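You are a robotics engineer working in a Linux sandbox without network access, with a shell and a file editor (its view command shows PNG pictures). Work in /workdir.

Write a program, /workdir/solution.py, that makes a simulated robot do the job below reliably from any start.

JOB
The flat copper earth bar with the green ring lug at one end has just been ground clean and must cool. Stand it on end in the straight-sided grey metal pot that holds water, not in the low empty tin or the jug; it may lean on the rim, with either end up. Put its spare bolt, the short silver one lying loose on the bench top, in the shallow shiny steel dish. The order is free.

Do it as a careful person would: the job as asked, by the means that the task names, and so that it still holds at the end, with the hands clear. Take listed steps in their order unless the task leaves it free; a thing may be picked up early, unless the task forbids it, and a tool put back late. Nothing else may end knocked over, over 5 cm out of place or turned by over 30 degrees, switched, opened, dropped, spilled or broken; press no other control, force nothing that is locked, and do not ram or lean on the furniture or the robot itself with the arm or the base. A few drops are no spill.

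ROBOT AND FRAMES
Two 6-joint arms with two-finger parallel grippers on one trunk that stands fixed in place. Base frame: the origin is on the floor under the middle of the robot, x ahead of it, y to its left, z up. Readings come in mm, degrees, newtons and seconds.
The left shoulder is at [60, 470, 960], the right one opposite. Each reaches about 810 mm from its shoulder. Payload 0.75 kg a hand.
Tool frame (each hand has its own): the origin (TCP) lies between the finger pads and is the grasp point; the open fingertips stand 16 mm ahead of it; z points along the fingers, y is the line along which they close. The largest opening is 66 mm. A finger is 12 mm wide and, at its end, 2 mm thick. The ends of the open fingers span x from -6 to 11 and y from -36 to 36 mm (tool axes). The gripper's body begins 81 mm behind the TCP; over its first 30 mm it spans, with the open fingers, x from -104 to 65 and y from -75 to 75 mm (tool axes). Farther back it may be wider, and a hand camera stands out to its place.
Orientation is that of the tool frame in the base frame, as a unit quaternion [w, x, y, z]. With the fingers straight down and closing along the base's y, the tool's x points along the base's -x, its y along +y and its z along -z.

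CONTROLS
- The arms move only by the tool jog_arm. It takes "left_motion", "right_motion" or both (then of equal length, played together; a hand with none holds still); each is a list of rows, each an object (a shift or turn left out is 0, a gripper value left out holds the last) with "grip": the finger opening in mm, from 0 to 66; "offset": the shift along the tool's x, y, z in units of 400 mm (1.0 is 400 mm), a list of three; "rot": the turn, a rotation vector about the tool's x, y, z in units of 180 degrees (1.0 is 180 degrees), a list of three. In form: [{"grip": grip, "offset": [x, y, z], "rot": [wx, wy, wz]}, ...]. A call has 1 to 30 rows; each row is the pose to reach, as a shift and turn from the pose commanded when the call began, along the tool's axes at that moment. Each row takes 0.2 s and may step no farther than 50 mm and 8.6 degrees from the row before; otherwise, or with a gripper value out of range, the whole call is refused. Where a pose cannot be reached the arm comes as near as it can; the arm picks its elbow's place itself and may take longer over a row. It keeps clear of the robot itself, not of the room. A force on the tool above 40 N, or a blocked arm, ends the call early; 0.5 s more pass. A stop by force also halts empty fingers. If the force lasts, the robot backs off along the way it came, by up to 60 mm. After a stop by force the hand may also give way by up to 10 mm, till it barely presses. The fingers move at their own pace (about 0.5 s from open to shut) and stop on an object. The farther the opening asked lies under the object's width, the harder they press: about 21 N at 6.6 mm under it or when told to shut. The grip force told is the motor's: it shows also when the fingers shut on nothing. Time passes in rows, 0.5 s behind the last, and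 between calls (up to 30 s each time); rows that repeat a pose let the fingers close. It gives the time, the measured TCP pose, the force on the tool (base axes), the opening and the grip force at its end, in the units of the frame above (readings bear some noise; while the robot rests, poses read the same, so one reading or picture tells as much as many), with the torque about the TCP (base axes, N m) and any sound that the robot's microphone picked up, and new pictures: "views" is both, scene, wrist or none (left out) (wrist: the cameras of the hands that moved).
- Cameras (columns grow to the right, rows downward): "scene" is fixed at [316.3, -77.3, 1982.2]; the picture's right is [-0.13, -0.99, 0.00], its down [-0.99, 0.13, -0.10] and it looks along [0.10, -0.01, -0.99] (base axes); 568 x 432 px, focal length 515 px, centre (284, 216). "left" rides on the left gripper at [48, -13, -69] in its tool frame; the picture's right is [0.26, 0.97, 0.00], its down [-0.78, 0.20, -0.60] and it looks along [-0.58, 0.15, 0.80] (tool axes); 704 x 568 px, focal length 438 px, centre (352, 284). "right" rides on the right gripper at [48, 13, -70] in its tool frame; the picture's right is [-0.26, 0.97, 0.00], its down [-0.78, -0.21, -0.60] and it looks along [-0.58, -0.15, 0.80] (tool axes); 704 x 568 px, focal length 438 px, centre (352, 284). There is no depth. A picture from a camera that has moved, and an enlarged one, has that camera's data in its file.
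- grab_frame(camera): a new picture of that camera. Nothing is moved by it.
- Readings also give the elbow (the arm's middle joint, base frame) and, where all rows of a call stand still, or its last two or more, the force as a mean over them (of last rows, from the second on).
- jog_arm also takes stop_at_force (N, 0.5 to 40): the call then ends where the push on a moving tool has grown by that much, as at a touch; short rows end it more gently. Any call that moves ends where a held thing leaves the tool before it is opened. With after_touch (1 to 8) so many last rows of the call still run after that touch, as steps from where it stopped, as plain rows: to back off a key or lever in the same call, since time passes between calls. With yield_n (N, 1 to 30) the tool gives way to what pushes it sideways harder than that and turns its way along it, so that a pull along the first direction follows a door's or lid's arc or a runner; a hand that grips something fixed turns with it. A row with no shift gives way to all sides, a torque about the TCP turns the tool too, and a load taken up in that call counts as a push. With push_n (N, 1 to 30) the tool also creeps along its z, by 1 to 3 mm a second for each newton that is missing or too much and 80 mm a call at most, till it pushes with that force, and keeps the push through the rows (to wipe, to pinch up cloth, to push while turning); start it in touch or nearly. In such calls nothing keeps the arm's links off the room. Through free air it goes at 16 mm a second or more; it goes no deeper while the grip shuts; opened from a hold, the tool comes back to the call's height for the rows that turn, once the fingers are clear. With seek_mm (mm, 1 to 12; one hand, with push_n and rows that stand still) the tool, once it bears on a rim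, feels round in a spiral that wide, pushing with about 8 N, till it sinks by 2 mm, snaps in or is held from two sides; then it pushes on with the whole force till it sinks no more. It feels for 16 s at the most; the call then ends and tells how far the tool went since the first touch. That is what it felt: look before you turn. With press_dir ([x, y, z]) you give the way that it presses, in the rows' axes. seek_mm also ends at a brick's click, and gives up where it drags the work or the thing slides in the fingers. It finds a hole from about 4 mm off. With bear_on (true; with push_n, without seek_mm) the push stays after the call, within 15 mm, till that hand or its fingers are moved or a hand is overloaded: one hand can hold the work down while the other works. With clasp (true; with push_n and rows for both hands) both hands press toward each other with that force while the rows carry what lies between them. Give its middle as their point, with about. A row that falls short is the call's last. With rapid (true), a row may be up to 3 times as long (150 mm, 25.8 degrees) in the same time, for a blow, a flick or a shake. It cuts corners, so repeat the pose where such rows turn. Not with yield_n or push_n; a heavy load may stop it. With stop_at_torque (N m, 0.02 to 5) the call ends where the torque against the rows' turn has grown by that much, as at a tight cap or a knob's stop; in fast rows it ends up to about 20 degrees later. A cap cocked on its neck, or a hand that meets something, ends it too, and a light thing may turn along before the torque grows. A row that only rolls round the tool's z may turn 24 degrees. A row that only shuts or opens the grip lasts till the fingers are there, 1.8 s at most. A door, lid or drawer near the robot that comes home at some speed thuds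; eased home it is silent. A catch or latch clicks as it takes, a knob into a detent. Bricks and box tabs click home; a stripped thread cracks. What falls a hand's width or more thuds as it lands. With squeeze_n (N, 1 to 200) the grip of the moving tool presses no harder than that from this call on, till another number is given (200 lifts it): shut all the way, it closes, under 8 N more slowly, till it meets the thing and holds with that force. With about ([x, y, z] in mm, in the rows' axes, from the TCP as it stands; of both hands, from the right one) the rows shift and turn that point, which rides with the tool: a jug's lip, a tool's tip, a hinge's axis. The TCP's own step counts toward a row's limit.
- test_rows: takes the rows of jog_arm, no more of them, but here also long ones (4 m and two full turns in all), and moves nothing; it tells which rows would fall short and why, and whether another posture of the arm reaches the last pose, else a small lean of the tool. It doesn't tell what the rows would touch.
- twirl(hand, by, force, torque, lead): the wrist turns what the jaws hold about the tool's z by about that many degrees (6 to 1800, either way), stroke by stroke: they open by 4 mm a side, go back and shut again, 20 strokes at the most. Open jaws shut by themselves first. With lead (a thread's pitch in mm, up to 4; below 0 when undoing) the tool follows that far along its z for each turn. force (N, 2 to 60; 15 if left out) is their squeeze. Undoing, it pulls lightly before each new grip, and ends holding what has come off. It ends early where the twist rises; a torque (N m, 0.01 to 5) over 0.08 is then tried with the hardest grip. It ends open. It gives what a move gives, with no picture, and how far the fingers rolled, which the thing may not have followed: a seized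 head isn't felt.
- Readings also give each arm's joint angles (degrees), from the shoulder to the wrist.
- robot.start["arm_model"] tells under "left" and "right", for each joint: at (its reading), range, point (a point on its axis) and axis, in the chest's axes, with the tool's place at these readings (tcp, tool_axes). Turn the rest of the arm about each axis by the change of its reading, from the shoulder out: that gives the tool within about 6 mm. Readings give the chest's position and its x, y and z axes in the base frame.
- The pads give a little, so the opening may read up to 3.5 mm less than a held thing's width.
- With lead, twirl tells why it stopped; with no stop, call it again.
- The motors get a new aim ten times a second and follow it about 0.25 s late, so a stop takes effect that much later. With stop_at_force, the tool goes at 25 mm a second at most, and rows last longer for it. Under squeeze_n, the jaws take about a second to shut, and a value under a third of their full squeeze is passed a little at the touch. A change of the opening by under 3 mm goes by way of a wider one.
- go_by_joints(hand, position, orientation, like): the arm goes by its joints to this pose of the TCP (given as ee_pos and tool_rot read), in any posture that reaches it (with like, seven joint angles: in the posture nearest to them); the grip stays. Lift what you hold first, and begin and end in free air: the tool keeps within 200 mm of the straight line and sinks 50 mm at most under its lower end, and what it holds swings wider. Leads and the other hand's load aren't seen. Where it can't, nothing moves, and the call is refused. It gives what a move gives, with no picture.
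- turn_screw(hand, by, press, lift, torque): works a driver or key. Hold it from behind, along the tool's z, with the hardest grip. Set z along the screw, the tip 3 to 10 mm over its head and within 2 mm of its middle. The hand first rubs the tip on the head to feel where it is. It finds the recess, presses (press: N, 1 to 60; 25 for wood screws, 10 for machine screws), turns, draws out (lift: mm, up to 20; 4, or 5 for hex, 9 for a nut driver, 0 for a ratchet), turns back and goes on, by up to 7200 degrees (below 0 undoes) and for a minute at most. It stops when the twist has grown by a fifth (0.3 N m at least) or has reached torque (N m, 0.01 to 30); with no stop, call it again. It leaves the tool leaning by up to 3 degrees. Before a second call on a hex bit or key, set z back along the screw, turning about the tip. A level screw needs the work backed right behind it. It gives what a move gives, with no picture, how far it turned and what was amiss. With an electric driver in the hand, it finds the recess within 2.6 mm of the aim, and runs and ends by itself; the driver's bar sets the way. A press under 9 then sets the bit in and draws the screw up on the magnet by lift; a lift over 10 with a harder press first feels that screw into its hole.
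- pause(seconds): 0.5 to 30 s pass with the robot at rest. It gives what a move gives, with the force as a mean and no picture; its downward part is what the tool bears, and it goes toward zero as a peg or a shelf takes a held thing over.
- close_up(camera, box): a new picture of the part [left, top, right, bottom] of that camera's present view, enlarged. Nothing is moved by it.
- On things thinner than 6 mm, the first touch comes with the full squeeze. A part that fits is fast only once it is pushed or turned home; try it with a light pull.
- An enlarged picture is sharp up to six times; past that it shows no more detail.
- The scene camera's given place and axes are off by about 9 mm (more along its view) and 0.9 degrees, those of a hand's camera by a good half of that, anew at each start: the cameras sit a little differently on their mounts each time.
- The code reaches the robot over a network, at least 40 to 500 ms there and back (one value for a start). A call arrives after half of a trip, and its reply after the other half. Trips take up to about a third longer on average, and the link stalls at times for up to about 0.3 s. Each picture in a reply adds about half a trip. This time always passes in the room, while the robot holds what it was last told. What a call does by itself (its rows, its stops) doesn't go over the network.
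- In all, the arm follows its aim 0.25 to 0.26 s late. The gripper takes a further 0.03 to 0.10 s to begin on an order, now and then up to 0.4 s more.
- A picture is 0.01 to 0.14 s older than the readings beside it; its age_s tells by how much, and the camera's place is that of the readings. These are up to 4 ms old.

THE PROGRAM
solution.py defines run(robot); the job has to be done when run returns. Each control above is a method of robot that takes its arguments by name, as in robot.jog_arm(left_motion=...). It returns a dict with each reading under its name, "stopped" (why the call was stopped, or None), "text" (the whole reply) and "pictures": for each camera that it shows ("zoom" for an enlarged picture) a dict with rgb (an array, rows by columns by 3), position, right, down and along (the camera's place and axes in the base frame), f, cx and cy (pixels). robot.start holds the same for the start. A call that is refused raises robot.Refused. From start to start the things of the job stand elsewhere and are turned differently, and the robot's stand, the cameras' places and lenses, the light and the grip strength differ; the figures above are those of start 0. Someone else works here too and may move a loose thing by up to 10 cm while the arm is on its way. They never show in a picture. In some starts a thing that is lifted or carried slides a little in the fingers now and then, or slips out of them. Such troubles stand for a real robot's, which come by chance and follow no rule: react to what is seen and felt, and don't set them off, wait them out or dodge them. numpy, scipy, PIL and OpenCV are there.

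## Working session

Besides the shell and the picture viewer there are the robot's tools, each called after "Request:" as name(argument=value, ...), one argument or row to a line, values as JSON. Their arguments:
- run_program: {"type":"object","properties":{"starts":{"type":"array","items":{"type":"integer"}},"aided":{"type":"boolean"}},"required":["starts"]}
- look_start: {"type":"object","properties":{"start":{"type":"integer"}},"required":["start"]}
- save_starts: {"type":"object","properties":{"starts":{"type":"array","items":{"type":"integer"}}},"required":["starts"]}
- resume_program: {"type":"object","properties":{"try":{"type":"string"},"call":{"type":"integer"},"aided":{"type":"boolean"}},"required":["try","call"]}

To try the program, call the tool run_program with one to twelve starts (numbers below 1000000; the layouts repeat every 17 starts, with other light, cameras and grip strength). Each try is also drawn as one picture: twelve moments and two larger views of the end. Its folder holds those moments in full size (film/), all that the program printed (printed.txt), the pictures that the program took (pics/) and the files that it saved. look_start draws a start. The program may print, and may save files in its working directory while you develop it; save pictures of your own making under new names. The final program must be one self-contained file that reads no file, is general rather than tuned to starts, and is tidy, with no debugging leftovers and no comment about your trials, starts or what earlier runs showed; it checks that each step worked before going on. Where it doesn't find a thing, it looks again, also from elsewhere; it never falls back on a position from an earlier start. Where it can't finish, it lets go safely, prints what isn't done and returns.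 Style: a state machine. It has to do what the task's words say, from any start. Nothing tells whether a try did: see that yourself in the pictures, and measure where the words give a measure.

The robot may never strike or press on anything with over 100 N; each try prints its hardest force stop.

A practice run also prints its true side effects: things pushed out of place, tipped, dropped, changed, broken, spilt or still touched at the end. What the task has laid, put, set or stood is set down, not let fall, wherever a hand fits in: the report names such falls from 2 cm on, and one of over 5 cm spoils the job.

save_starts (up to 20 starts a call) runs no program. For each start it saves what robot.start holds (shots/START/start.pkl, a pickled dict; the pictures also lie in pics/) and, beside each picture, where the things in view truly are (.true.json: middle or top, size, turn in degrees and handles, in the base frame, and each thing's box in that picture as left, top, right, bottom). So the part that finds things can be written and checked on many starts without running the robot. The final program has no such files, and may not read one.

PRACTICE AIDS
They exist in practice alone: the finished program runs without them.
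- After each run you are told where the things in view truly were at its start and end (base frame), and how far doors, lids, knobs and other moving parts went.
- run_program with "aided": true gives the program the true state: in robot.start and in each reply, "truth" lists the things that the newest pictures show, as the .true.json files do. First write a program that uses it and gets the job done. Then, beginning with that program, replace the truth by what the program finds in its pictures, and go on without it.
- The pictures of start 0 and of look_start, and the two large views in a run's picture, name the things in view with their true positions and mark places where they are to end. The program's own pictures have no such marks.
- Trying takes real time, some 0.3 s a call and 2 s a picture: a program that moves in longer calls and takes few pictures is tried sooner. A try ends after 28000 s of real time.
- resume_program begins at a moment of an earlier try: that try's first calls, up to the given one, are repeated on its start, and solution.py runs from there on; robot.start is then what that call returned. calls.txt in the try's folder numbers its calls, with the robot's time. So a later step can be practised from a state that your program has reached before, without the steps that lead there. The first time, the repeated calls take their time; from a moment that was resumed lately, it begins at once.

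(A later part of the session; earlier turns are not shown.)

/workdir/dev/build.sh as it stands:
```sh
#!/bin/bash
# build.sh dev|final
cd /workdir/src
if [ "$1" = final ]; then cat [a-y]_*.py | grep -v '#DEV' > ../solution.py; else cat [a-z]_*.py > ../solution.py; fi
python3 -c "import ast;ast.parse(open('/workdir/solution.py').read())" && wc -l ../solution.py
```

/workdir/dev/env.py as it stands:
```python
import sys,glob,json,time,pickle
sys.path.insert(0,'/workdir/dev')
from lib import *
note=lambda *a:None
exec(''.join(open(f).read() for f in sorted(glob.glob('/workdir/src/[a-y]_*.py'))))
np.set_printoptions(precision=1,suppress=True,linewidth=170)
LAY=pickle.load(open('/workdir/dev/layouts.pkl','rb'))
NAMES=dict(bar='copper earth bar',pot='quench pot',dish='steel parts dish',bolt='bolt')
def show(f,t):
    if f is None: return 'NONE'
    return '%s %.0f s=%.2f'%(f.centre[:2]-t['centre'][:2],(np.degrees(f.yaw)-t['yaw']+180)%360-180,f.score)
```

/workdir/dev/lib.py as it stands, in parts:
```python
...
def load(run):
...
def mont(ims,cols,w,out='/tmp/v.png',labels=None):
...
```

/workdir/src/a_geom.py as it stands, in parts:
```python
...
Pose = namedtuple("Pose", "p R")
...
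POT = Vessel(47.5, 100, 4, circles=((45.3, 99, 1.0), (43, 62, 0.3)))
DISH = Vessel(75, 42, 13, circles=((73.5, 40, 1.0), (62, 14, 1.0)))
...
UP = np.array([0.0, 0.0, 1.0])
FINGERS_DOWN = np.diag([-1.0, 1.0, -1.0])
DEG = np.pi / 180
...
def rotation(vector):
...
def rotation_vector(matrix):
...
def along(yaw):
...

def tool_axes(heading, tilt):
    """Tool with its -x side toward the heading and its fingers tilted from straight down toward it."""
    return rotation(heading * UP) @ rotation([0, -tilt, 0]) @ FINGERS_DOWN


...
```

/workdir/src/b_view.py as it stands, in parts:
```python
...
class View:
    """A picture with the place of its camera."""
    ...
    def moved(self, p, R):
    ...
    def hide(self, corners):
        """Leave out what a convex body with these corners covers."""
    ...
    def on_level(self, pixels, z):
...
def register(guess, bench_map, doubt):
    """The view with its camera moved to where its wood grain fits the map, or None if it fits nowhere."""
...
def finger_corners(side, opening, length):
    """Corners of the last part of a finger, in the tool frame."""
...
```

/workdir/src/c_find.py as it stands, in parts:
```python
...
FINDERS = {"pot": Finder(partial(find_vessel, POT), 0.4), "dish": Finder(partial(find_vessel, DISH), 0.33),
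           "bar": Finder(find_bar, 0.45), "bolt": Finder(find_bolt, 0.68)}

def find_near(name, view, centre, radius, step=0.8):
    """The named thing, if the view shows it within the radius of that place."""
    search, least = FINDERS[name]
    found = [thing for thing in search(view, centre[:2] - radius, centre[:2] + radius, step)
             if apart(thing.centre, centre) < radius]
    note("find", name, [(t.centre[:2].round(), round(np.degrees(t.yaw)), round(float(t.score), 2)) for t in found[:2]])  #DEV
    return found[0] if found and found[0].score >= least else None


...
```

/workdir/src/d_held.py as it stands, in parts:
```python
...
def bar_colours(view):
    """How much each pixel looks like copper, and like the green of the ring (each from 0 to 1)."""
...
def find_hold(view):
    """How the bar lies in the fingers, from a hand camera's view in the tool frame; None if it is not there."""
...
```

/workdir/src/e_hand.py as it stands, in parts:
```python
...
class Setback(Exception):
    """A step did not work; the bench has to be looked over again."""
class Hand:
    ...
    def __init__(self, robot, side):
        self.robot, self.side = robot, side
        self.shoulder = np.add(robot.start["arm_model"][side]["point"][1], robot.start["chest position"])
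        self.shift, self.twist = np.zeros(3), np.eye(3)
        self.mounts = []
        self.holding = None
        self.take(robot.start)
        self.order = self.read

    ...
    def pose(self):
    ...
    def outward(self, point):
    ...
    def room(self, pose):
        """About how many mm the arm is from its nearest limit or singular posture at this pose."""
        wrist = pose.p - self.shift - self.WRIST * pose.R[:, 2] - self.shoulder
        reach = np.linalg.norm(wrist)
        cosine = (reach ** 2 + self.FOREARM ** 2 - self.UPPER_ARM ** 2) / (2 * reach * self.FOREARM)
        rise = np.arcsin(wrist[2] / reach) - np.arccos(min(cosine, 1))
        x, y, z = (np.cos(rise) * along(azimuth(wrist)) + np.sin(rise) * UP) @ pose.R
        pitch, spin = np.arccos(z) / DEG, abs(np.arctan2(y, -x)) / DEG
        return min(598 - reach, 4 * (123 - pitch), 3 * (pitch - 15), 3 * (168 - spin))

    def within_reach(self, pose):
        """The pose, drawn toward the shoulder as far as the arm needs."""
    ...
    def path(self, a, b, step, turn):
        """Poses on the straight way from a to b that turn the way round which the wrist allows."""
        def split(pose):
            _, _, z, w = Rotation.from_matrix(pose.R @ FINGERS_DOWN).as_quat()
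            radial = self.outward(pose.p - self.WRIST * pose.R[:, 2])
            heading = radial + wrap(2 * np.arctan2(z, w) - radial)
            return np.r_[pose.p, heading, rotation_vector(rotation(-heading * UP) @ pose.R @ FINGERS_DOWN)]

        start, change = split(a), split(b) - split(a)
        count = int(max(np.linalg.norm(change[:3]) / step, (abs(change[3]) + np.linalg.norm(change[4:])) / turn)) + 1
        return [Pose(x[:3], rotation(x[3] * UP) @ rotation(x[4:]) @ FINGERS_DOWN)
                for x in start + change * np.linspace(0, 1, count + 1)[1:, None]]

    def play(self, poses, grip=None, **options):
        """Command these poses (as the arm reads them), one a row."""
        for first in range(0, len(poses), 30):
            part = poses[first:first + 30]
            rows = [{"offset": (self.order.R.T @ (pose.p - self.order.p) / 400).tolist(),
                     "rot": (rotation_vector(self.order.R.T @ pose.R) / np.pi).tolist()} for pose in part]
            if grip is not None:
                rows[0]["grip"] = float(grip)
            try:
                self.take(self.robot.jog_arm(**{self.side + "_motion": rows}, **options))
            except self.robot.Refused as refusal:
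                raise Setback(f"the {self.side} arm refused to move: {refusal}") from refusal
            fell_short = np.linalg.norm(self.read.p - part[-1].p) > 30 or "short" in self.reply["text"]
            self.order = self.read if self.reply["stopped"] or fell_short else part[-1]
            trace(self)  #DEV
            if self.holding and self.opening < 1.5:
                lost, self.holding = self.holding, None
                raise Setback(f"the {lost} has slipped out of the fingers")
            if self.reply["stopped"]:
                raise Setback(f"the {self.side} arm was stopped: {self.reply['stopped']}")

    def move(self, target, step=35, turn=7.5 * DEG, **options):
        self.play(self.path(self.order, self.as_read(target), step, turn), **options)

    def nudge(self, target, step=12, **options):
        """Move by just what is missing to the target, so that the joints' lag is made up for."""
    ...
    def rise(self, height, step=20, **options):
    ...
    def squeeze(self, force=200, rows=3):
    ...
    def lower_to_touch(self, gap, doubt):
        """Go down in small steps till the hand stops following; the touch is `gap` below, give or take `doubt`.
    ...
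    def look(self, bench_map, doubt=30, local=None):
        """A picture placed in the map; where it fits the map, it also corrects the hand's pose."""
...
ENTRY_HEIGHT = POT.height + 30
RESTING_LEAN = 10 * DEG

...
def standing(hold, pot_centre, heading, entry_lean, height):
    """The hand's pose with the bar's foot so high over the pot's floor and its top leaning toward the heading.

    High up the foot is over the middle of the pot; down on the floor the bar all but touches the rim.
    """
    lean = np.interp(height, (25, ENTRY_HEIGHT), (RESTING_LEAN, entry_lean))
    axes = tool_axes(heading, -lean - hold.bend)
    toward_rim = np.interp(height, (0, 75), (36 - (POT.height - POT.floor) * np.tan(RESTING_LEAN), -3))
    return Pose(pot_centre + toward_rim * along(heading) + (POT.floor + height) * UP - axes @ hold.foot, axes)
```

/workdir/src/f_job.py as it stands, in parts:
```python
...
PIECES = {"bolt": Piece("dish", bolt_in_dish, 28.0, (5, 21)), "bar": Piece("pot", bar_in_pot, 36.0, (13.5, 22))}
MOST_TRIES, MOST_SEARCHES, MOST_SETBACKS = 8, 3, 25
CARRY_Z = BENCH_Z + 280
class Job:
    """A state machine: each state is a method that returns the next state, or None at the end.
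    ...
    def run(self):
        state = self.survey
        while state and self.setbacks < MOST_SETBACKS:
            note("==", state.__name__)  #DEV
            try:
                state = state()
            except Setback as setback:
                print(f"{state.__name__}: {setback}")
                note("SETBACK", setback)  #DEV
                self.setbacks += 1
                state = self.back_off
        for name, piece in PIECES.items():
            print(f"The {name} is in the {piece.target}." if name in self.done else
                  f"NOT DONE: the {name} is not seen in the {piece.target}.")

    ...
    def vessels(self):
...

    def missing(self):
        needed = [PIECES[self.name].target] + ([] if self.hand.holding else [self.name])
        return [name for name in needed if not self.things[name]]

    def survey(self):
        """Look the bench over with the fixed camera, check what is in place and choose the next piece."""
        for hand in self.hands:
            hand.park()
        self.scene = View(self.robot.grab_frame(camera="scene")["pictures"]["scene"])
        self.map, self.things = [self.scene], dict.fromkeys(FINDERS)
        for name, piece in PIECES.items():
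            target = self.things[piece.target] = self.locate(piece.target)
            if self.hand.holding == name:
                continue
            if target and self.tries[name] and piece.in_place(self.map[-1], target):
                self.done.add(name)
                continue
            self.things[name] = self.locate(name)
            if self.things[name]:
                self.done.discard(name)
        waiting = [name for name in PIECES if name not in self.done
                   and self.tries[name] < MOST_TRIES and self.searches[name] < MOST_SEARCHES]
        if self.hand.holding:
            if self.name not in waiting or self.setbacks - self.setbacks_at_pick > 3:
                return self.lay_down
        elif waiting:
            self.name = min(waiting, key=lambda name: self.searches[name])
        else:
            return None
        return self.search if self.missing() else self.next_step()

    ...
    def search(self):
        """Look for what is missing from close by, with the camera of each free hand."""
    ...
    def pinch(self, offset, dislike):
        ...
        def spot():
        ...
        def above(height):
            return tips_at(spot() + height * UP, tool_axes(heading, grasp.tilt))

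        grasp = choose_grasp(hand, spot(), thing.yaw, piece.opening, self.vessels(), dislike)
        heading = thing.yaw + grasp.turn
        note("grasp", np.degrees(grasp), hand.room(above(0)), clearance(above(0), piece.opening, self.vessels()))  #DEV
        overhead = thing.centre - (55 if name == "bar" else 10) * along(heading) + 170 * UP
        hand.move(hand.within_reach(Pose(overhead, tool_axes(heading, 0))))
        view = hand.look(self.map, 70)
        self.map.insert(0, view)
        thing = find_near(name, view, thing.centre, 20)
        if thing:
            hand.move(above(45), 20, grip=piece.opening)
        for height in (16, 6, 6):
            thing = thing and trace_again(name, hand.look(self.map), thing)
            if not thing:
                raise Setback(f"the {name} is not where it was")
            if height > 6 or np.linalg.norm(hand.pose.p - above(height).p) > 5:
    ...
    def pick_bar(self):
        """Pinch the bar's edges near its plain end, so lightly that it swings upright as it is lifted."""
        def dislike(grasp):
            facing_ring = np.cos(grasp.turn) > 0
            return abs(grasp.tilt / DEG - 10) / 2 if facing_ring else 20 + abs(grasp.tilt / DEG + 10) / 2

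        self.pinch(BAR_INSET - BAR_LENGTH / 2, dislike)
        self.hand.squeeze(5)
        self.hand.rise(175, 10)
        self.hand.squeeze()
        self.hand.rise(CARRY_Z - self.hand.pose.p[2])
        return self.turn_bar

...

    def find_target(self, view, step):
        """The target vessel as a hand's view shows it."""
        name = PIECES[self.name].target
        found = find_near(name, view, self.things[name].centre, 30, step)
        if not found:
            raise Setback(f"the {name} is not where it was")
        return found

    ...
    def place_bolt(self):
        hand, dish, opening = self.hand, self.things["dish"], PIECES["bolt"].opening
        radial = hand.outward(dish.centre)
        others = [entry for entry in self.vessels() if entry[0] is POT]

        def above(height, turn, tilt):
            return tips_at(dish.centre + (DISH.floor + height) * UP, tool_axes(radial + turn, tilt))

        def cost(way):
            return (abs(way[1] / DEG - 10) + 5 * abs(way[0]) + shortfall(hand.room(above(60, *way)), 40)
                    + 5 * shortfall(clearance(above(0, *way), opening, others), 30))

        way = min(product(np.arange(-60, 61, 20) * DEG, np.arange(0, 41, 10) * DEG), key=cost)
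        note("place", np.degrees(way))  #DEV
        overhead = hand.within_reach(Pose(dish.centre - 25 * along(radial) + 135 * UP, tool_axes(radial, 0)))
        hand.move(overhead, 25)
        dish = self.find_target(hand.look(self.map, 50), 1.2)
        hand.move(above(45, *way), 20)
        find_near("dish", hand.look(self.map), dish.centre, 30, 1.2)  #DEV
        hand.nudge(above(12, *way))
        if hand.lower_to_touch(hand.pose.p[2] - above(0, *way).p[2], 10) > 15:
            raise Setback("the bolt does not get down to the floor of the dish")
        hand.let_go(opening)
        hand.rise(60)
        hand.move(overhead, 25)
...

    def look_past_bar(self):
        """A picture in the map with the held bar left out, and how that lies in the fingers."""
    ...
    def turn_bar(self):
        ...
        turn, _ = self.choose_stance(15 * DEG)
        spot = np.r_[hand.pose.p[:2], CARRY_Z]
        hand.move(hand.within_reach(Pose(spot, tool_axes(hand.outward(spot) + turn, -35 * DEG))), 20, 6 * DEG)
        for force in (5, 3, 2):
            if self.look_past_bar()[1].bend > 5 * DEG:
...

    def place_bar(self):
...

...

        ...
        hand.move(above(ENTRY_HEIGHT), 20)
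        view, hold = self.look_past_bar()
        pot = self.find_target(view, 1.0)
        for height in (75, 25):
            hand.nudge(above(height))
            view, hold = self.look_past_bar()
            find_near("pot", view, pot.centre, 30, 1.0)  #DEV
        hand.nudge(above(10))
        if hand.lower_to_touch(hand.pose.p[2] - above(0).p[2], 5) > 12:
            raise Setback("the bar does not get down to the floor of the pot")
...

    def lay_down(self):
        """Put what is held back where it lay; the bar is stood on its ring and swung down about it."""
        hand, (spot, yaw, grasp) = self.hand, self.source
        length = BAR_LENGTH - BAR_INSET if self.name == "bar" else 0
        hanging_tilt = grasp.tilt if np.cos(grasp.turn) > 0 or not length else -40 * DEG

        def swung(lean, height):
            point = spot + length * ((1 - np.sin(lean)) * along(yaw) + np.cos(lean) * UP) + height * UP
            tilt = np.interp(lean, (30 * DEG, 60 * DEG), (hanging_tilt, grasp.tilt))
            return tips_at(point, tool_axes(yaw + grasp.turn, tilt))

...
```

```bash
cd /workdir; grep -n -A14 "== place_bolt" runs/012_start2/trace.txt | cut -c1-170; grep -B2 -A1 "UNSURE" runs/012_start2/trace.txt | tail -4| cut -c1-170; grep -A5 "== turn_bar" runs/012_start35/trace.txt | head -5 | cut -c1-420; grep -B3 "== turn_bar" runs/012_start35/trace.txt | head -3 | cut -c1-200;  grep -B12 -m1 "SETBACK" runs/012_start38/trace.txt | cut -c1-170; for s in 34 37; do grep -A5 "== turn_bar" runs/012_start$s/trace.txt | grep pic | cut -c1-100; done; grep -A3 "== place_bolt" runs/012_start34/trace.txt | grep pic | cut -c1-100
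```

```text
46:== place_bolt
47-place [ 0. 10.]
48-  [29] r t=50 p=[ 459.2 -176.6  995.3] lag=[-0.9 -2.2  0.3] F=[-15.3, -12.7, -6.5] w=8.6 q=[37 24 69  0 85  4] 
49-  [30] pic ['right'] [('bolt', [441.0, -188.0, 985.0], -144.0, 11, [971.0, 998.0])]
50-look  [ 10.1   2.4 -12.5] [-4.1  0.1  3.4] (123, 79) pose [ 456.6 -177.1  981.1]
51-find dish [(array([ 477., -172.]), 0, 0.36)]
52-  [32] r t=54 p=[ 478.9 -167.5  926.7] lag=[-3.2  1.  -8.6] F=[11.1, 8.4, 2.5] w=8.6 q=[35 24 80  4 64  1] 
53-  [33] pic ['right'] [('bolt', [464.0, -176.0, 927.0], -144.0, 3, [919.0, 936.0])]
54-look UNSURE [ 10.1   2.4 -12.5] [-4.1  0.1  3.4] (56, 18) pose [ 479.3 -167.5  926. ]
55-find dish [(array([ 496., -173.]), 0, 0.24)]
56-  [35] r t=61 p=[ 481.3 -168.3  910.3] lag=[-3.5  1.3 -1.4] F=[6.1, 6.1, 3.8] w=8.6 q=[35 24 84  3 59  1] 
57-  [36] r t=62 p=[ 481.6 -168.4  908.9] lag=[-3.2  1.2 -0.8] F=[2.3, 2.2, 2.4] w=8.6 q=[35 24 84  3 58  1] 
58-  [37] r t=63 p=[ 482.1 -168.   908.8] lag=[-2.7  1.6  1.1] F=[4.5, 4.9, 3.9] w=8.6 q=[35 24 84  3 58  1] 
59-  [38] r t=64 p=[ 482.5 -167.9  908.5] lag=[-2.3  1.7  2.8] F=[0.5, 1.4, 3.5] w=8.6 q=[35 24 84  3 58  1] 
60-  [39] r t=65 p=[ 483.2 -168.5  907.7] lag=[-1.6  1.1  4. ] F=[-3.2, -1.6, 3.7] w=8.6 q=[35 24 84  3 58  0] 
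  [61] r t=89 p=[ 459.2 -176.6  995.8] lag=[-0.9 -2.2  0.8] F=[-13.5, -10.8, -6.1] w=27.7 q=[35 24 66  4 87  2] 
  [62] pic ['right'] [('bolt', [471.0, -176.0, 882.0], -145.0, 1, [873.0, 890.0])]
look UNSURE [ 10.1   2.4 -12.5] [-4.1  0.1  3.4] (133, 45) pose [ 458.8 -176.9  996.5]
bolt_in_dish 0.59
== turn_bar
  [81] l t=114 p=[ 528.4  360.7 1134.1] lag=[0. 0. 0.] F=[4.7, -0.3, 5.3] w=17.0 q=[ 14  38  17   0 125 -24] ['left hand out of reach, approached as far as the arm can: row 6 (row 6: joint 5 at its end (1 is at the shoulder); short by 3.0 mm and 6.0 degrees)']
SETBACK the left arm refused to move: row 1 steps farther than a row can; nothing moved
== back_off
== survey
  [78] l t=109 p=[ 528.3  359.5 1029.3] lag=[  1.8   1.1 -23.1] F=[-3.6, 2.3, -10.7] w=17.9 q=[14 20 70  1 85 -2] 
  [79] l t=110 p=[ 528.4  359.1 1030.6] lag=[  1.9   0.7 -21.8] F=[3.0, 0.7, -7.0] w=17.0 q=[14 20 70  1 85 -2] 
  [80] l t=112 p=[ 528.3  360.  1134.1] lag=[-0.1  0.9 -5.9] F=[-26.0, 7.6, -18.4] w=17.0 q=[ 14  27  37   1 111  -2] 
== pick_bolt
grasp [180.  10.] 133.68 61.71
  [8] r t=18 p=[ 425.  -277.2 1031.2] lag=[-2.4 -2.8  1.2] F=[-12.1, -8.4, -4.7] w=65.9 q=[ 28  11  82   0  88 -81] 
  [9] pic ['right'] 
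mount (array([ 6.2, -0.4, -2.6]), np.float32(0.77015567))
look  [-9.8 -0.7 -1.9] [-2.   0.5 -1.2] (129, 118) pose [ 415.7 -277.4 1029.3]
find bolt [(array([ 424., -266.]), 291, 0.77)]
  [11] r t=24 p=[ 424.2 -261.6  928.7] lag=[1.  1.9 6.4] F=[1.4, 1.9, 5.9] w=28.0 q=[ 24  16  95  13  68 -92] 
  [12] pic ['right'] 
mount (array([ 2.8, -1.7,  4.6]), np.float32(0.7548687))
look  [-10.   -2.4   2.4] [-1.9  1.1 -0.3] (162, 143) pose [ 423.4 -263.2  931.8]
again [ 0.8 -1.6  0. ] 2.3 0.04
SETBACK the bolt is not where it was
  [79] pic ['left'] [(' bar', [475.0, 327.0, 1058.0], 47.0, 100, [972.0, 1143.0]), ('bolt', [447.0, 
  [84] pic ['left'] [(' bar', [500.0, 400.0, 1072.0], 39.0, 97, [987.0, 1158.0]), ('bolt', [502.0, -
  [28] pic ['right'] [('bolt', [423.0, -206.0, 979.0], -140.0, 10, [966.0, 992.0])]
```

```bash
cd /workdir/dev; cat > /tmp/a.py <<'E'
import sys; sys.path.insert(0,'/workdir/dev')
from lib import *
ims=[];lab=[]
for r,idx in (('012_start2',(30,33,62)),('012_start34',(28,79)),('012_start37',(84,)),('012_start38',(9,12))):
    L=load(r)
    for i in idx:
        ims.append(list(L[i][1]['pictures'].values())[0]['rgb']); lab.append(f'{r[4:]} {i}')
        print(r,i,[(t['name'],t['centre']) for t in L[i][1]['truth'] if t['name'] in ('bolt','steel parts dish')])
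mont(ims,4,400,labels=lab)
E
python3 /tmp/a.py
```

```text
012_start2 30 [('bolt', [441.0, -188.0, 985.0]), ('steel parts dish', [470.0, -163.0, 881.0])]
012_start2 33 [('bolt', [464.0, -176.0, 927.0]), ('steel parts dish', [470.0, -163.0, 881.0])]
012_start2 62 [('bolt', [471.0, -176.0, 882.0]), ('steel parts dish', [470.0, -163.0, 881.0])]
012_start34 28 [('bolt', [423.0, -206.0, 979.0]), ('steel parts dish', [450.0, -179.0, 881.0])]
012_start34 79 [('bolt', [447.0, -195.0, 882.0]), ('steel parts dish', [450.0, -179.0, 881.0])]
012_start37 84 [('bolt', [502.0, -64.0, 882.0]), ('steel parts dish', [502.0, -61.0, 881.0])]
012_start38 9 [('bolt', [434.0, -267.0, 868.0]), ('steel parts dish', [373.0, -125.0, 881.0])]
012_start38 12 [('bolt', [385.0, -282.0, 868.0]), ('steel parts dish', [373.0, -125.0, 881.0])]
```

View /tmp/v.png

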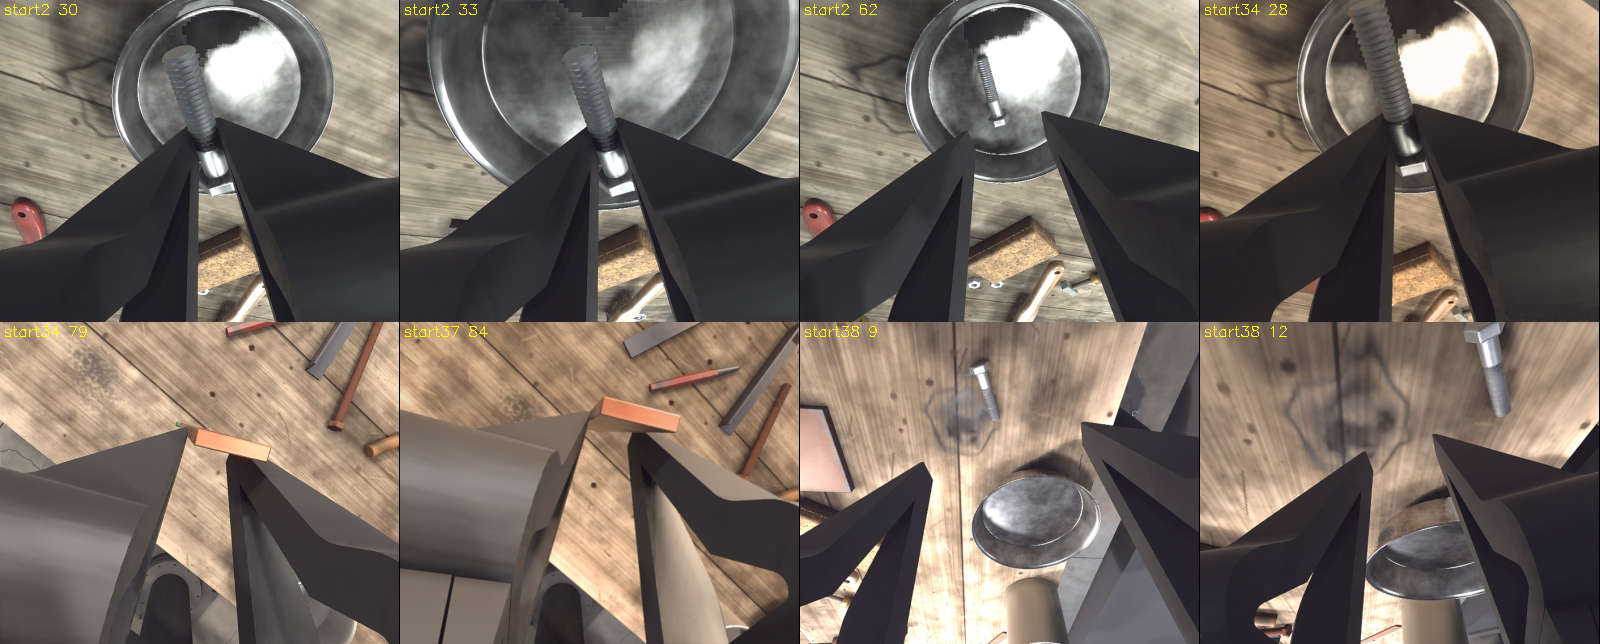

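```bash
cd /workdir; tail -16 runs/012_start34/calls.txt | cut -c1-150; grep -A22 "^touch" runs/012_start34/trace.txt | tail -23 | head -8 | cut -c1-200; cat > solution.py <<'E'
def run(robot):
    def show(tag, r):
        print(tag, r['time_s'], r['left_ee_pos'], r['left_grip_width'], [(t['centre'], t['yaw'], t['tilt']) for t in r.get('truth', []) if t['name'] == 'copper earth bar'])
    show('a', robot.jog_arm(left_motion=[{}], views='wrist'))
    show('open', robot.jog_arm(left_motion=[{'grip': 36}], views='wrist', squeeze_n=200))
    for k in range(4):
        show('wait', robot.jog_arm(left_motion=[{}] * 5, views='wrist'))
E
```

```text
81 146.1 s jog_arm
82 147.1 s jog_arm
83 148.1 s jog_arm
84 149.1 s jog_arm
85 150.1 s jog_arm
86 151.1 s jog_arm
87 152.1 s jog_arm
88 152.9 s jog_arm
89 153.7 s jog_arm
90 155.4 s jog_arm
91 157.6 s jog_arm
92 158.4 s jog_arm
93 166.0 s jog_arm
94 166.2 s grab_frame
95 166.7 s close_up
96 167.7 s close_up
look  [-21.3  14.9  -5.5] [ 1.1  4.4 -1.6] (212, 192) pose [ 342.2  121.2 1154.7]
find pot [(array([394., 117.]), 0, 0.8)]
  [86] l t=133 p=[ 348.4  111.9 1084.8] lag=[-2.2  0.4  1.3] F=[2.1, -7.2, 5.2] w=17.3 q=[  65   12   78  -38   76 -105] 
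  [87] pic ['left'] [(' bar', [399.0, 108.0, 1025.0], 4.0, 104, [941.0, 1109.0]), ('bolt', [447.0, -195.0, 882.0], -140.0, 1, [873.0, 890.0])]
--
touch -2.73
miss [ 5.5 -0.2 -2.7]
  [105] pic ['left'] [(' bar', [390.0, 113.0, 949.0], 3.0, 100, [864.0, 1033.0]), ('bolt', [447.0, -195.0, 882.0], -140.0, 1, [873.0, 890.0])]
```

Request:
resume_program(
  try="012_start34",
  call=89,
  aided=true,
)

```text
start 34: the program ran to its end; ended at 161 s after 6 calls; force stops 0; side effects: none; picture: runs/013_start34/film.png
truly, at the start (base frame, mm): copper earth bar middle [446.0, 260.0, 862.0], turned -99.0 degrees; quench pot middle [419.0, 110.0, 910.0], turned 179.0 degrees; bolt middle [558.0, -374.0, 868.0], turned -58.0 degrees; steel parts dish middle [450.0, -179.0, 881.0], turned 133.0 degrees
truly, at the end (base frame, mm): copper earth bar middle [405.0, 110.0, 931.0], turned 8.0 degrees; quench pot middle [420.0, 110.0, 910.0], turned 179.0 degrees; bolt middle [447.0, -196.0, 882.0], turned -141.0 degrees; steel parts dish middle [450.0, -179.0, 881.0], turned 133.0 degrees; vice jaw middle [358.0, -585.0, 930.0], slid to 0.0 (shut 0.0, open 80.0); vice screw bar middle [283.0, -585.0, 906.0], turned to 0.0 degrees (shut 0.0, open 200.0); tool drawer middle [533.0, 87.0, 753.0], slid to 0.0 (shut 0.0, open 320.0); wheel dresser middle [701.0, 100.0, 869.0], turned -29.0 degrees; long rusty bolt middle [705.0, 218.0, 870.0], turned 18.0 degrees; sanding block middle [675.0, -75.0, 875.0], turned -32.0 degrees; centre punch middle [685.0, 350.0, 866.0], turned -32.0 degrees; angle iron offcut middle [755.0, 275.0, 872.0], turned 7.0 degrees
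truly, parts that move: vice jaw slides from 0 (shut) to 80 (open) mm: 0 at the start, 0 to 0 on the way, 0 at the end; vice screw bar turns from 0 (shut) to 200 (open) degrees: 0 at the start, 0 to 0 on the way, 0 at the end; rag drawer slides from 0 (shut) to 320 (open) mm: 0 at the start, 0 to 0 on the way, 0 at the end; tool drawer slides from 0 (shut) to 320 (open) mm: 0 at the start, 0 to 0 on the way, 0 at the end; grinder drawer slides from 0 (shut) to 320 (open) mm: 0 at the start, 0 to 0 on the way, 0 at the end
a 153.4 [364.6, 101.8, 1013.3] 17.2 [([389.0, 113.0, 949.0], 3.0, 99)]
open 154.5 [363.0, 102.0, 1008.5] 35.9 [([405.0, 110.0, 931.0], 8.0, 130)]
wait 156.2 [362.9, 102.2, 1008.0] 35.9 [([405.0, 110.0, 931.0], 8.0, 130)]
wait 157.9 [362.8, 102.3, 1007.6] 35.9 [([405.0, 110.0, 931.0], 8.0, 130)]
wait 159.6 [362.8, 102.4, 1007.2] 35.9 [([405.0, 110.0, 931.0], 8.0, 130)]
wait 161.3 [362.7, 102.7, 1006.9] 35.9 [([405.0, 110.0, 931.0], 8.0, 130)]
```

```bash
cd /workdir; cat > solution.py <<'E'
import numpy as np
from scipy.spatial.transform import Rotation as Ro
def run(robot):
    def show(tag, r):
        print(tag, r['time_s'], r['left_ee_pos'], r['left_ft_force'], r['left_grip_width'], [(t['centre'], t['yaw'], t['tilt']) for t in r.get('truth', []) if t['name'] in ('copper earth bar','quench pot')])
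    w,x,y,z=robot.start['left_tool_rot']; R=Ro.from_quat([x,y,z,w]).as_matrix()
    def go(d,n=2,**k): return robot.jog_arm(left_motion=[{'offset':(R.T@np.array(d,float)/400).tolist()}]*n, views='wrist',**k)
    show('soft', robot.jog_arm(left_motion=[{'grip': 0}]*5, views='wrist', squeeze_n=3))
    show('up', go([0,0,5]))
    for k in range(3): show('side', go([-3,0,0]))
    show('open', robot.jog_arm(left_motion=[{'grip': 22}], views='wrist'))
    show('wait', robot.jog_arm(left_motion=[{'grip':36}] * 15, views='wrist'))
E
```

```text
(no output)
```

Request:
resume_program(
  try="012_start34",
  call=89,
  aided=true,
)

```text
start 34: the program ran to its end; ended at 163 s after 7 calls; force stops 0; side effects: none; picture: runs/014_start34/film.png
truly, at the start (base frame, mm): copper earth bar middle [446.0, 260.0, 862.0], turned -99.0 degrees; quench pot middle [419.0, 110.0, 910.0], turned 179.0 degrees; bolt middle [558.0, -374.0, 868.0], turned -58.0 degrees; steel parts dish middle [450.0, -179.0, 881.0], turned 133.0 degrees
truly, at the end (base frame, mm): copper earth bar middle [405.0, 112.0, 931.0], turned 3.0 degrees; quench pot middle [420.0, 110.0, 910.0], turned 179.0 degrees; bolt middle [447.0, -196.0, 882.0], turned -141.0 degrees; steel parts dish middle [450.0, -179.0, 881.0], turned 133.0 degrees; vice jaw middle [358.0, -585.0, 930.0], slid to 0.0 (shut 0.0, open 80.0); vice screw bar middle [283.0, -585.0, 906.0], turned to 0.0 degrees (shut 0.0, open 200.0); tool drawer middle [533.0, 87.0, 753.0], slid to 0.0 (shut 0.0, open 320.0); wheel dresser middle [701.0, 100.0, 869.0], turned -29.0 degrees; long rusty bolt middle [705.0, 218.0, 870.0], turned 18.0 degrees; sanding block middle [675.0, -75.0, 875.0], turned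 -32.0 degrees; centre punch middle [685.0, 350.0, 866.0], turned -32.0 degrees
truly, parts that move: vice jaw slides from 0 (shut) to 80 (open) mm: 0 at the start, 0 to 0 on the way, 0 at the end; vice screw bar turns from 0 (shut) to 200 (open) degrees: 0 at the start, 0 to 0 on the way, 0 at the end; tool drawer slides from 0 (shut) to 320 (open) mm: 0 at the start, 0 to 0 on the way, 0 at the end
soft 154.2 [364.1, 102.4, 1012.7] [-2.3, 5.9, 4.2] 17.9 [([388.0, 114.0, 949.0], 1.0, 99), ([419.0, 110.0, 910.0], 179.0, 0)]
up 155.3 [362.8, 103.5, 1012.4] [-4.3, 6.4, -0.3] 18.0 [([387.0, 114.0, 949.0], -1.0, 100), ([419.0, 110.0, 910.0], 179.0, 0)]
side 156.4 [361.9, 102.5, 1012.4] [2.6, -1.4, 3.7] 17.9 [([387.0, 114.0, 949.0], 1.0, 100), ([419.0, 110.0, 910.0], 179.0, 0)]
side 157.5 [359.4, 101.2, 1011.7] [3.8, -6.3, 5.1] 17.9 [([385.0, 113.0, 948.0], 4.0, 101), ([419.0, 110.0, 910.0], 179.0, 0)]
side 158.6 [355.4, 99.8, 1010.6] [4.6, -8.6, 5.5] 17.9 [([383.0, 112.0, 948.0], 6.0, 103), ([419.0, 110.0, 910.0], 179.0, 0)]
open 159.6 [354.7, 100.1, 1009.5] [1.2, -1.7, 1.7] 21.9 [([405.0, 112.0, 931.0], 3.0, 130), ([420.0, 110.0, 910.0], 179.0, 0)]
wait 163.3 [354.2, 100.6, 1008.9] [2.2, -2.1, 1.6] 35.7 [([405.0, 112.0, 931.0], 3.0, 130), ([420.0, 110.0, 910.0], 179.0, 0)]
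```

```bash
cat > /workdir/dev/t_hold2.py <<'E'
import sys; sys.path.insert(0,'/workdir/dev')
exec(open('/workdir/dev/env.py').read())
ims=[]
for r in sys.argv[1:]:
  for d in sorted(glob.glob(f'/workdir/runs/{r}*')):
    L=pickle.load(open(d+'/log.pkl','rb')); res=[]
    for i,(n,o) in enumerate(L):
        if n!='view' or 'left' not in L[i-1][1].get('pictures',{}): continue
        rep=L[i-1][1]
        if not 13<rep['left_grip_width']<20: continue
        t=[t for t in rep['truth'] if t['name']=='copper earth bar']
        if not t: continue
        t=t[0]; v=View(rep['pictures']['left']).moved(o['lp'],o['lR'])
        for s in(-1,1): v.hide(finger_corners(s,rep['left_grip_width'],65))
        h=find_hold(v)
        el=t['tilt']*DEG; dvec=np.cos(el)*along(t['yaw']*DEG)+np.sin(el)*UP; dvec=-dvec
        dvec[:2]*=-1
        p,R=o['pose']; a=R.T@dvec
        tb=np.degrees(np.arctan2(-a[0],a[2]))
        if h is None: res.append('None'); continue
        foot=p+R@h.foot
        res.append('%d b%.0f/%.0f s%.0f x%.0f dz%.0f'%(i-1,np.degrees(h.bend),tb,h.stub,h.x,foot[2]-t['foot_top_z'][0]))
    print(d[14:],' | '.join(res))
E
cd /workdir; python3 dev/t_hold2.py 012; python3 - <<'E'
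exec(open('/workdir/dev/env.py').read())
ims=[]
for r,i in (('012_start34',79),('012_start37',84),('012_start37',94),('012_start39',92),('012_start2',98)):
    L=load(r)
    while 'left' not in (L[i][1].get('pictures') or {}): i+=1
    v=View(L[i][1]['pictures']['left']); c,g=bar_colours(v)
    ims+= [v.rgb[60:330,220:560], (np.dstack([c,g,0*c])*255)[60:330,220:560]]
mont(ims[::2]+ims[1::2],5,320)
E
```

```text
012_start2 94 b13/58 s28 x10 dz-6 | 96 b13/58 s28 x11 dz-6 | 99 b15/59 s28 x10 dz-5 | 102 b15/48 s27 x10 dz-6 | 105 b17/35 s29 x10 dz-4
012_start34 79 b23/42 s8 x7 dz-23 | 81 b23/42 s13 x7 dz-17 | 84 b23/54 s29 x8 dz-1 | 87 b23/51 s30 x8 dz-1 | 90 b23/45 s29 x8 dz-1
012_start35 88 b25/44 s29 x10 dz-9 | 90 b25/44 s28 x11 dz-9 | 93 b25/55 s28 x10 dz-11 | 96 b25/51 s29 x10 dz-11 | 99 b25/45 s31 x10 dz-6
012_start37 84 b21/40 s34 x12 dz6 | 86 b21/40 s21 x12 dz-7 | 89 b21/47 s30 x13 dz6 | 92 b21/41 s31 x13 dz5 | 95 b21/34 s34 x13 dz5
012_start38 91 b18/54 s28 x9 dz-4 | 93 b18/54 s28 x9 dz-4 | 96 b19/48 s28 x9 dz-5 | 99 b19/46 s28 x9 dz-4 | 102 b22/40 s30 x8 dz-4
012_start39 83 b22/42 s29 x8 dz-2 | 85 b22/42 s29 x8 dz-2 | 88 b23/51 s29 x8 dz-2 | 91 b23/49 s29 x8 dz-2 | 94 b23/42 s30 x7 dz-3
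```

View /tmp/v.png

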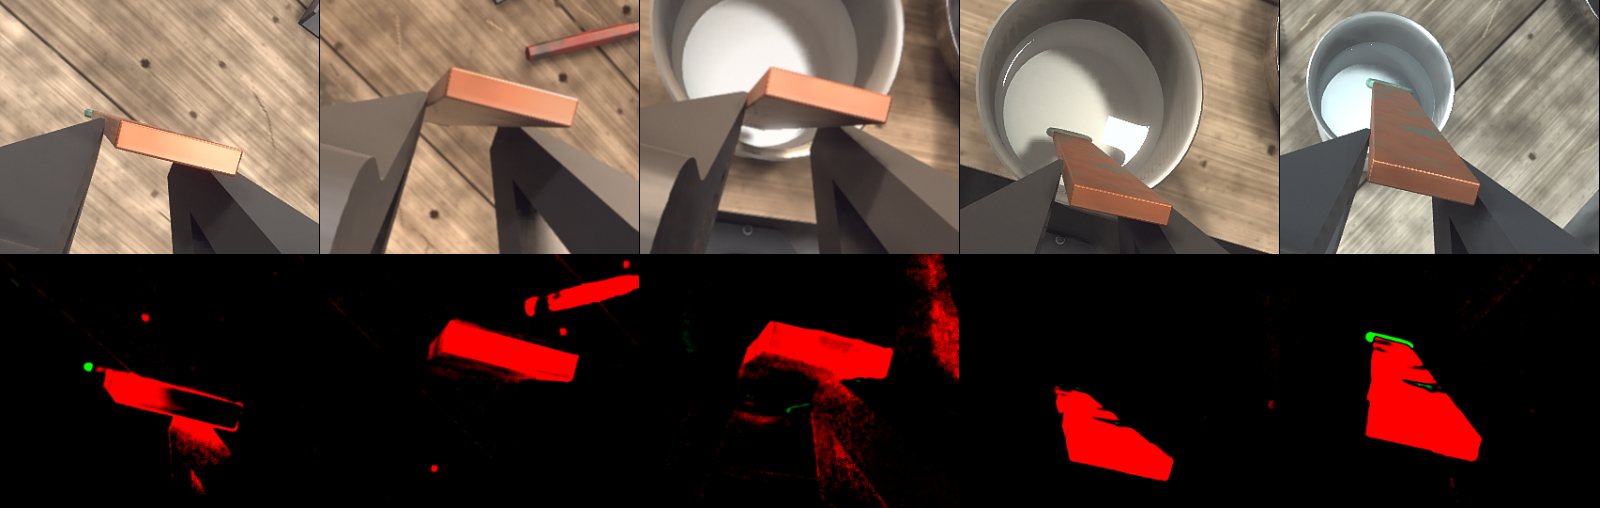

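```bash
cd /workdir/src; python3 - <<'E'
s=open('e_hand.py').read()
def rep(a,b):
    global s
    assert s.count(a)==1,(s.count(a),a)
    s=s.replace(a,b)
rep('''rotation_vector(rotation(-heading * UP) @ pose.R @ FINGERS_DOWN)]''','''rotation_vector(pose.R @ FINGERS_DOWN @ rotation(-heading * UP))]''')
rep('''Pose(x[:3], rotation(x[3] * UP) @ rotation(x[4:]) @ FINGERS_DOWN)''','''Pose(x[:3], rotation(x[4:]) @ rotation(x[3] * UP) @ FINGERS_DOWN)''')
rep('''        self.mounts = []
''','''        self.mounts, self.margin = [], 0
''')
rep('''        return min(598 - reach, 4 * (123 - pitch), 3 * (pitch - 15), 3 * (168 - spin))''','''        return min(598 - reach, 4 * (123 - pitch), 3 * (pitch - 15), 3 * (168 - spin)) - self.margin''')
rep('''                raise Setback(f"the {self.side} arm was stopped: {self.reply['stopped']}")
''','''                raise Setback(f"the {self.side} arm was stopped: {self.reply['stopped']}")
            if fell_short and not close(self.read, poses[-1]):
                self.margin = min(self.margin + 10, 40)
                raise Setback(f"the {self.side} arm does not reach where it was sent")
''')
rep('RESTING_LEAN = 10 * DEG','RESTING_LEAN = 5 * DEG')
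rep("(36 - (POT.height","(37 - (POT.height")
open('e_hand.py','w').write(s)

s=open('a_geom.py').read()
rep('''def tool_axes(''','''def close(a, b):
    """Whether two poses differ by no more than the soft joints may lag."""
    return np.linalg.norm(a.p - b.p) < 30 and np.linalg.norm(rotation_vector(a.R.T @ b.R)) < 8 * DEG


def tool_axes(''')
open('a_geom.py','w').write(s)

s=open('f_job.py').read()
rep('''    def missing(self):''','''    def without_vessels(self, view):
        """A copy of a view for the map, which should show nothing that stands over the bench top."""
        view = copy(view)
        for vessel, centre in self.vessels():
            view.hide([centre + (vessel.radius + 3) * along(angle) + height * UP
                       for angle in np.arange(0, 360, 15) * DEG for height in (0, vessel.height)])
        return view

    def missing(self):''')
rep('''        waiting = [name for name in PIECES if name not in self.done
                   and self.tries[name] < MOST_TRIES and self.searches[name] < MOST_SEARCHES]
''','''        self.map = [self.without_vessels(view) for view in self.map]
        waiting = [name for name in PIECES if name not in self.done and self.setbacks < MOST_SETBACKS
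                   and self.tries[name] < MOST_TRIES and self.searches[name] < MOST_SEARCHES]
''')
rep("while state and self.setbacks < MOST_SETBACKS:","while state and self.setbacks < 2 * MOST_SETBACKS:")
rep("= 8, 3, 25","= 8, 3, 20")
rep("self.map.insert(0, view)","self.map.insert(0, self.without_vessels(view))")
rep('''        self.hand.squeeze(5)
        self.hand.rise(175, 10)
        self.hand.squeeze()
        self.hand.rise(CARRY_Z - self.hand.pose.p[2])
''','''        hand, (spot, yaw, grasp) = self.hand, self.source
        hand.squeeze(5)
        hand.rise(175, 10)
        tilt = 23 * DEG if np.cos(grasp.turn) > 0 else grasp.tilt
        hand.move(hand.within_reach(Pose(np.r_[spot[:2], CARRY_Z], tool_axes(yaw + grasp.turn, tilt))), 15, 3 * DEG)
        hand.squeeze()
''')
rep('''        spot = np.r_[hand.pose.p[:2], CARRY_Z]
        hand.move(hand.within_reach(Pose(spot, tool_axes(hand.outward(spot) + turn, -35 * DEG))), 20, 6 * DEG)
''','''        spot = hand.within_reach(Pose(np.r_[hand.pose.p[:2], CARRY_Z], FINGERS_DOWN)).p
        hand.move(Pose(spot, tool_axes(hand.outward(spot) + turn, -35 * DEG)), 20, 6 * DEG)
''')
rep('''        find_near("dish", hand.look(self.map), dish.centre, 30, 1.2)  #DEV
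''','''        find_near("dish", hand.look(self.map), dish.centre, 30, 1.2)  #DEV
''')
rep('''        view, hold = self.look_past_bar()
        pot = self.find_target(view, 1.0)
        for height in (75, 25):
            hand.nudge(above(height))
            view, hold = self.look_past_bar()
            find_near("pot", view, pot.centre, 30, 1.0)  #DEV
        hand.nudge(above(10))
        if hand.lower_to_touch(hand.pose.p[2] - above(0).p[2], 5) > 12:''','''        for height in (75, 30, 10):
            view, hold = self.look_past_bar()
            pot = self.find_target(view, 1.0)
            hand.nudge(above(height))
        if hand.lower_to_touch(hand.pose.p[2] - above(0).p[2], 9) > 15:''')
open('f_job.py','w').write(s)
E
sed -i 's/^        dvec\[:2\]\*=-1//' ../dev/t_hold2.py; ../dev/build.sh dev; cd ../dev; python3 t_hold2.py 012_start37 012_start2; cat > /tmp/a.py <<'E'
exec(open('/workdir/dev/env.py').read())
import types
for r,idx in (('012_start2',(30,33,62)),('012_start34',(28,31)),('012_start37',(30,33)),('011_start26',(27,30,33))):
    L=load(r)
    sc=max(i for i in range(idx[0]) if L[i][0]=='grab_frame')
    M=[View(L[sc][1]['pictures']['scene'])]; i=sc+1
    while L[i][0]=='close_up': M.append(View(L[i][1]['pictures']['zoom'])); i+=1
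    d=[find_near('dish',v,v.on_level(v.size/2,860),25) for v in M[1:]]; d=[x for x in d if x][0]
    j=types.SimpleNamespace(vessels=lambda:[(DISH,d.centre)])
    M2=[Job.without_vessels(j,v) for v in M]
    for i in idx:
        while L[i+1][0]!='view': i+=1
        o=L[i+1][1]; rep=L[i][1]; v=View(rep['pictures']['right']).moved(o['p'],o['R'])
        for s in(-1,1): v.hide(o['pose'][0]+finger_corners(s,rep['right_grip_width'],65)@o['pose'][1].T)
        out=[]
        for m in (M,M2):
            w=register(v,m,50)
            if w is None: out.append(('None',register.info)); continue
            f=FINDERS['dish'].search(w,d.centre[:2]-30,d.centre[:2]+30,1.2)[0]
            out.append((w.p-v.p,register.info,f.centre[:2]-d.centre[:2],round(f.score,2)))
        print(r,i,out)
E
python3 /tmp/a.py
```

```text
1169 ../solution.py
012_start37 84 b21/26 s34 x12 dz6 | 86 b21/26 s21 x12 dz-7 | 89 b21/27 s30 x13 dz6 | 92 b21/27 s31 x13 dz5 | 95 b21/26 s34 x13 dz5
012_start2 94 b13/14 s28 x10 dz-6 | 96 b13/14 s28 x11 dz-6 | 99 b15/15 s28 x10 dz-5 | 102 b15/16 s27 x10 dz-6 | 105 b17/15 s29 x10 dz-4
012_start2 30 [(array([-0.1, -1. ,  0.3]), (128, 73), array([ -3. , -11.4]), 0.36), (array([ 3.7, -5. , 13.5]), (132, 128), array([0.6, 0.6]), 0.63)]
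012_start2 33 [('None', (77, 31)), (array([ 2.6, -4.2, 11.3]), (65, 60), array([ 0.6, -0.6]), 0.48)]
012_start2 62 [('None', (134, 37)), (array([ 3.4, -5.1, 12.8]), (133, 124), array([-0.6,  0.6]), 0.71)]
012_start34 28 [('None', (132, 72)), (array([ 4.5,  0.4, 12.8]), (130, 122), array([-0.6,  0.6]), 0.65)]
012_start34 31 [(array([ 0., -0.,  0.]), (92, 90), array([-0.6,  0.6]), 0.52), (array([ 0., -0.,  0.]), (94, 92), array([-0.6,  0.6]), 0.52)]
012_start37 32 [(array([-0.1,  0.4,  0.1]), (70, 54), array([6.6, 1.8]), 0.34), (array([-0.1,  0.5,  0.3]), (64, 50), array([6.6, 1.8]), 0.34)]
012_start37 55 [(array([-0.,  0., -0.]), (132, 114), array([-3. , -1.8]), 0.73), (array([-0.1,  0.2,  0. ]), (132, 114), array([-3. , -1.8]), 0.73)]
011_start26 27 [(array([ 0. , -0.1, -0.1]), (126, 112), array([-3. , -1.8]), 0.61), (array([0. , 0.2, 0.1]), (122, 119), array([-3. , -1.8]), 0.6)]
011_start26 30 [(array([-0.8,  7.6, -6.8]), (32, 18), array([1.8, 5.4]), 0.29), (array([-0.6,  2.3, -2.5]), (29, 26), array([0.6, 1.8]), 0.26)]
011_start26 33 [(array([-0. , -0.3, -0.1]), (114, 97), array([40.2, 95.4]), 0.12), ('None', (114, 97))]
```

```bash
cd /workdir/src; python3 - <<'E'
def rep(a,b):
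    global s
    assert s.count(a)==1,(s.count(a),a)
    s=s.replace(a,b)
s=open('c_find.py').read()
rep('''def find_near(name, view, centre, radius, step=0.8):
    """The named thing, if the view shows it within the radius of that place."""''','''def find_near(name, view, centre, radius, step=0.8, strictness=1.0):
    """The named thing, if the view shows it within the radius of that place."""''')
rep("found[0].score >= least else None","found[0].score >= strictness * least else None")
open('c_find.py','w').write(s)
s=open('f_job.py').read()
rep('''    def find_target(self, view, step):''','''    def find_target(self, view):''')
rep("self.things[name].centre, 30, step)","self.things[name].centre, 25, 1.0, strictness=0.8)")
rep('''        dish = self.find_target(hand.look(self.map, 50), 1.2)
        hand.move(above(45, *way), 20)
        find_near("dish", hand.look(self.map), dish.centre, 30, 1.2)  #DEV
''','''        dish = self.find_target(hand.look(self.map, 50))
        hand.move(above(65, *way), 20)
        dish = self.find_target(hand.look(self.map))
''')
rep("self.find_target(view, 1.0)","self.find_target(view)")
open('f_job.py','w').write(s)
E
../dev/build.sh dev
```

```text
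1169 ../solution.py
```

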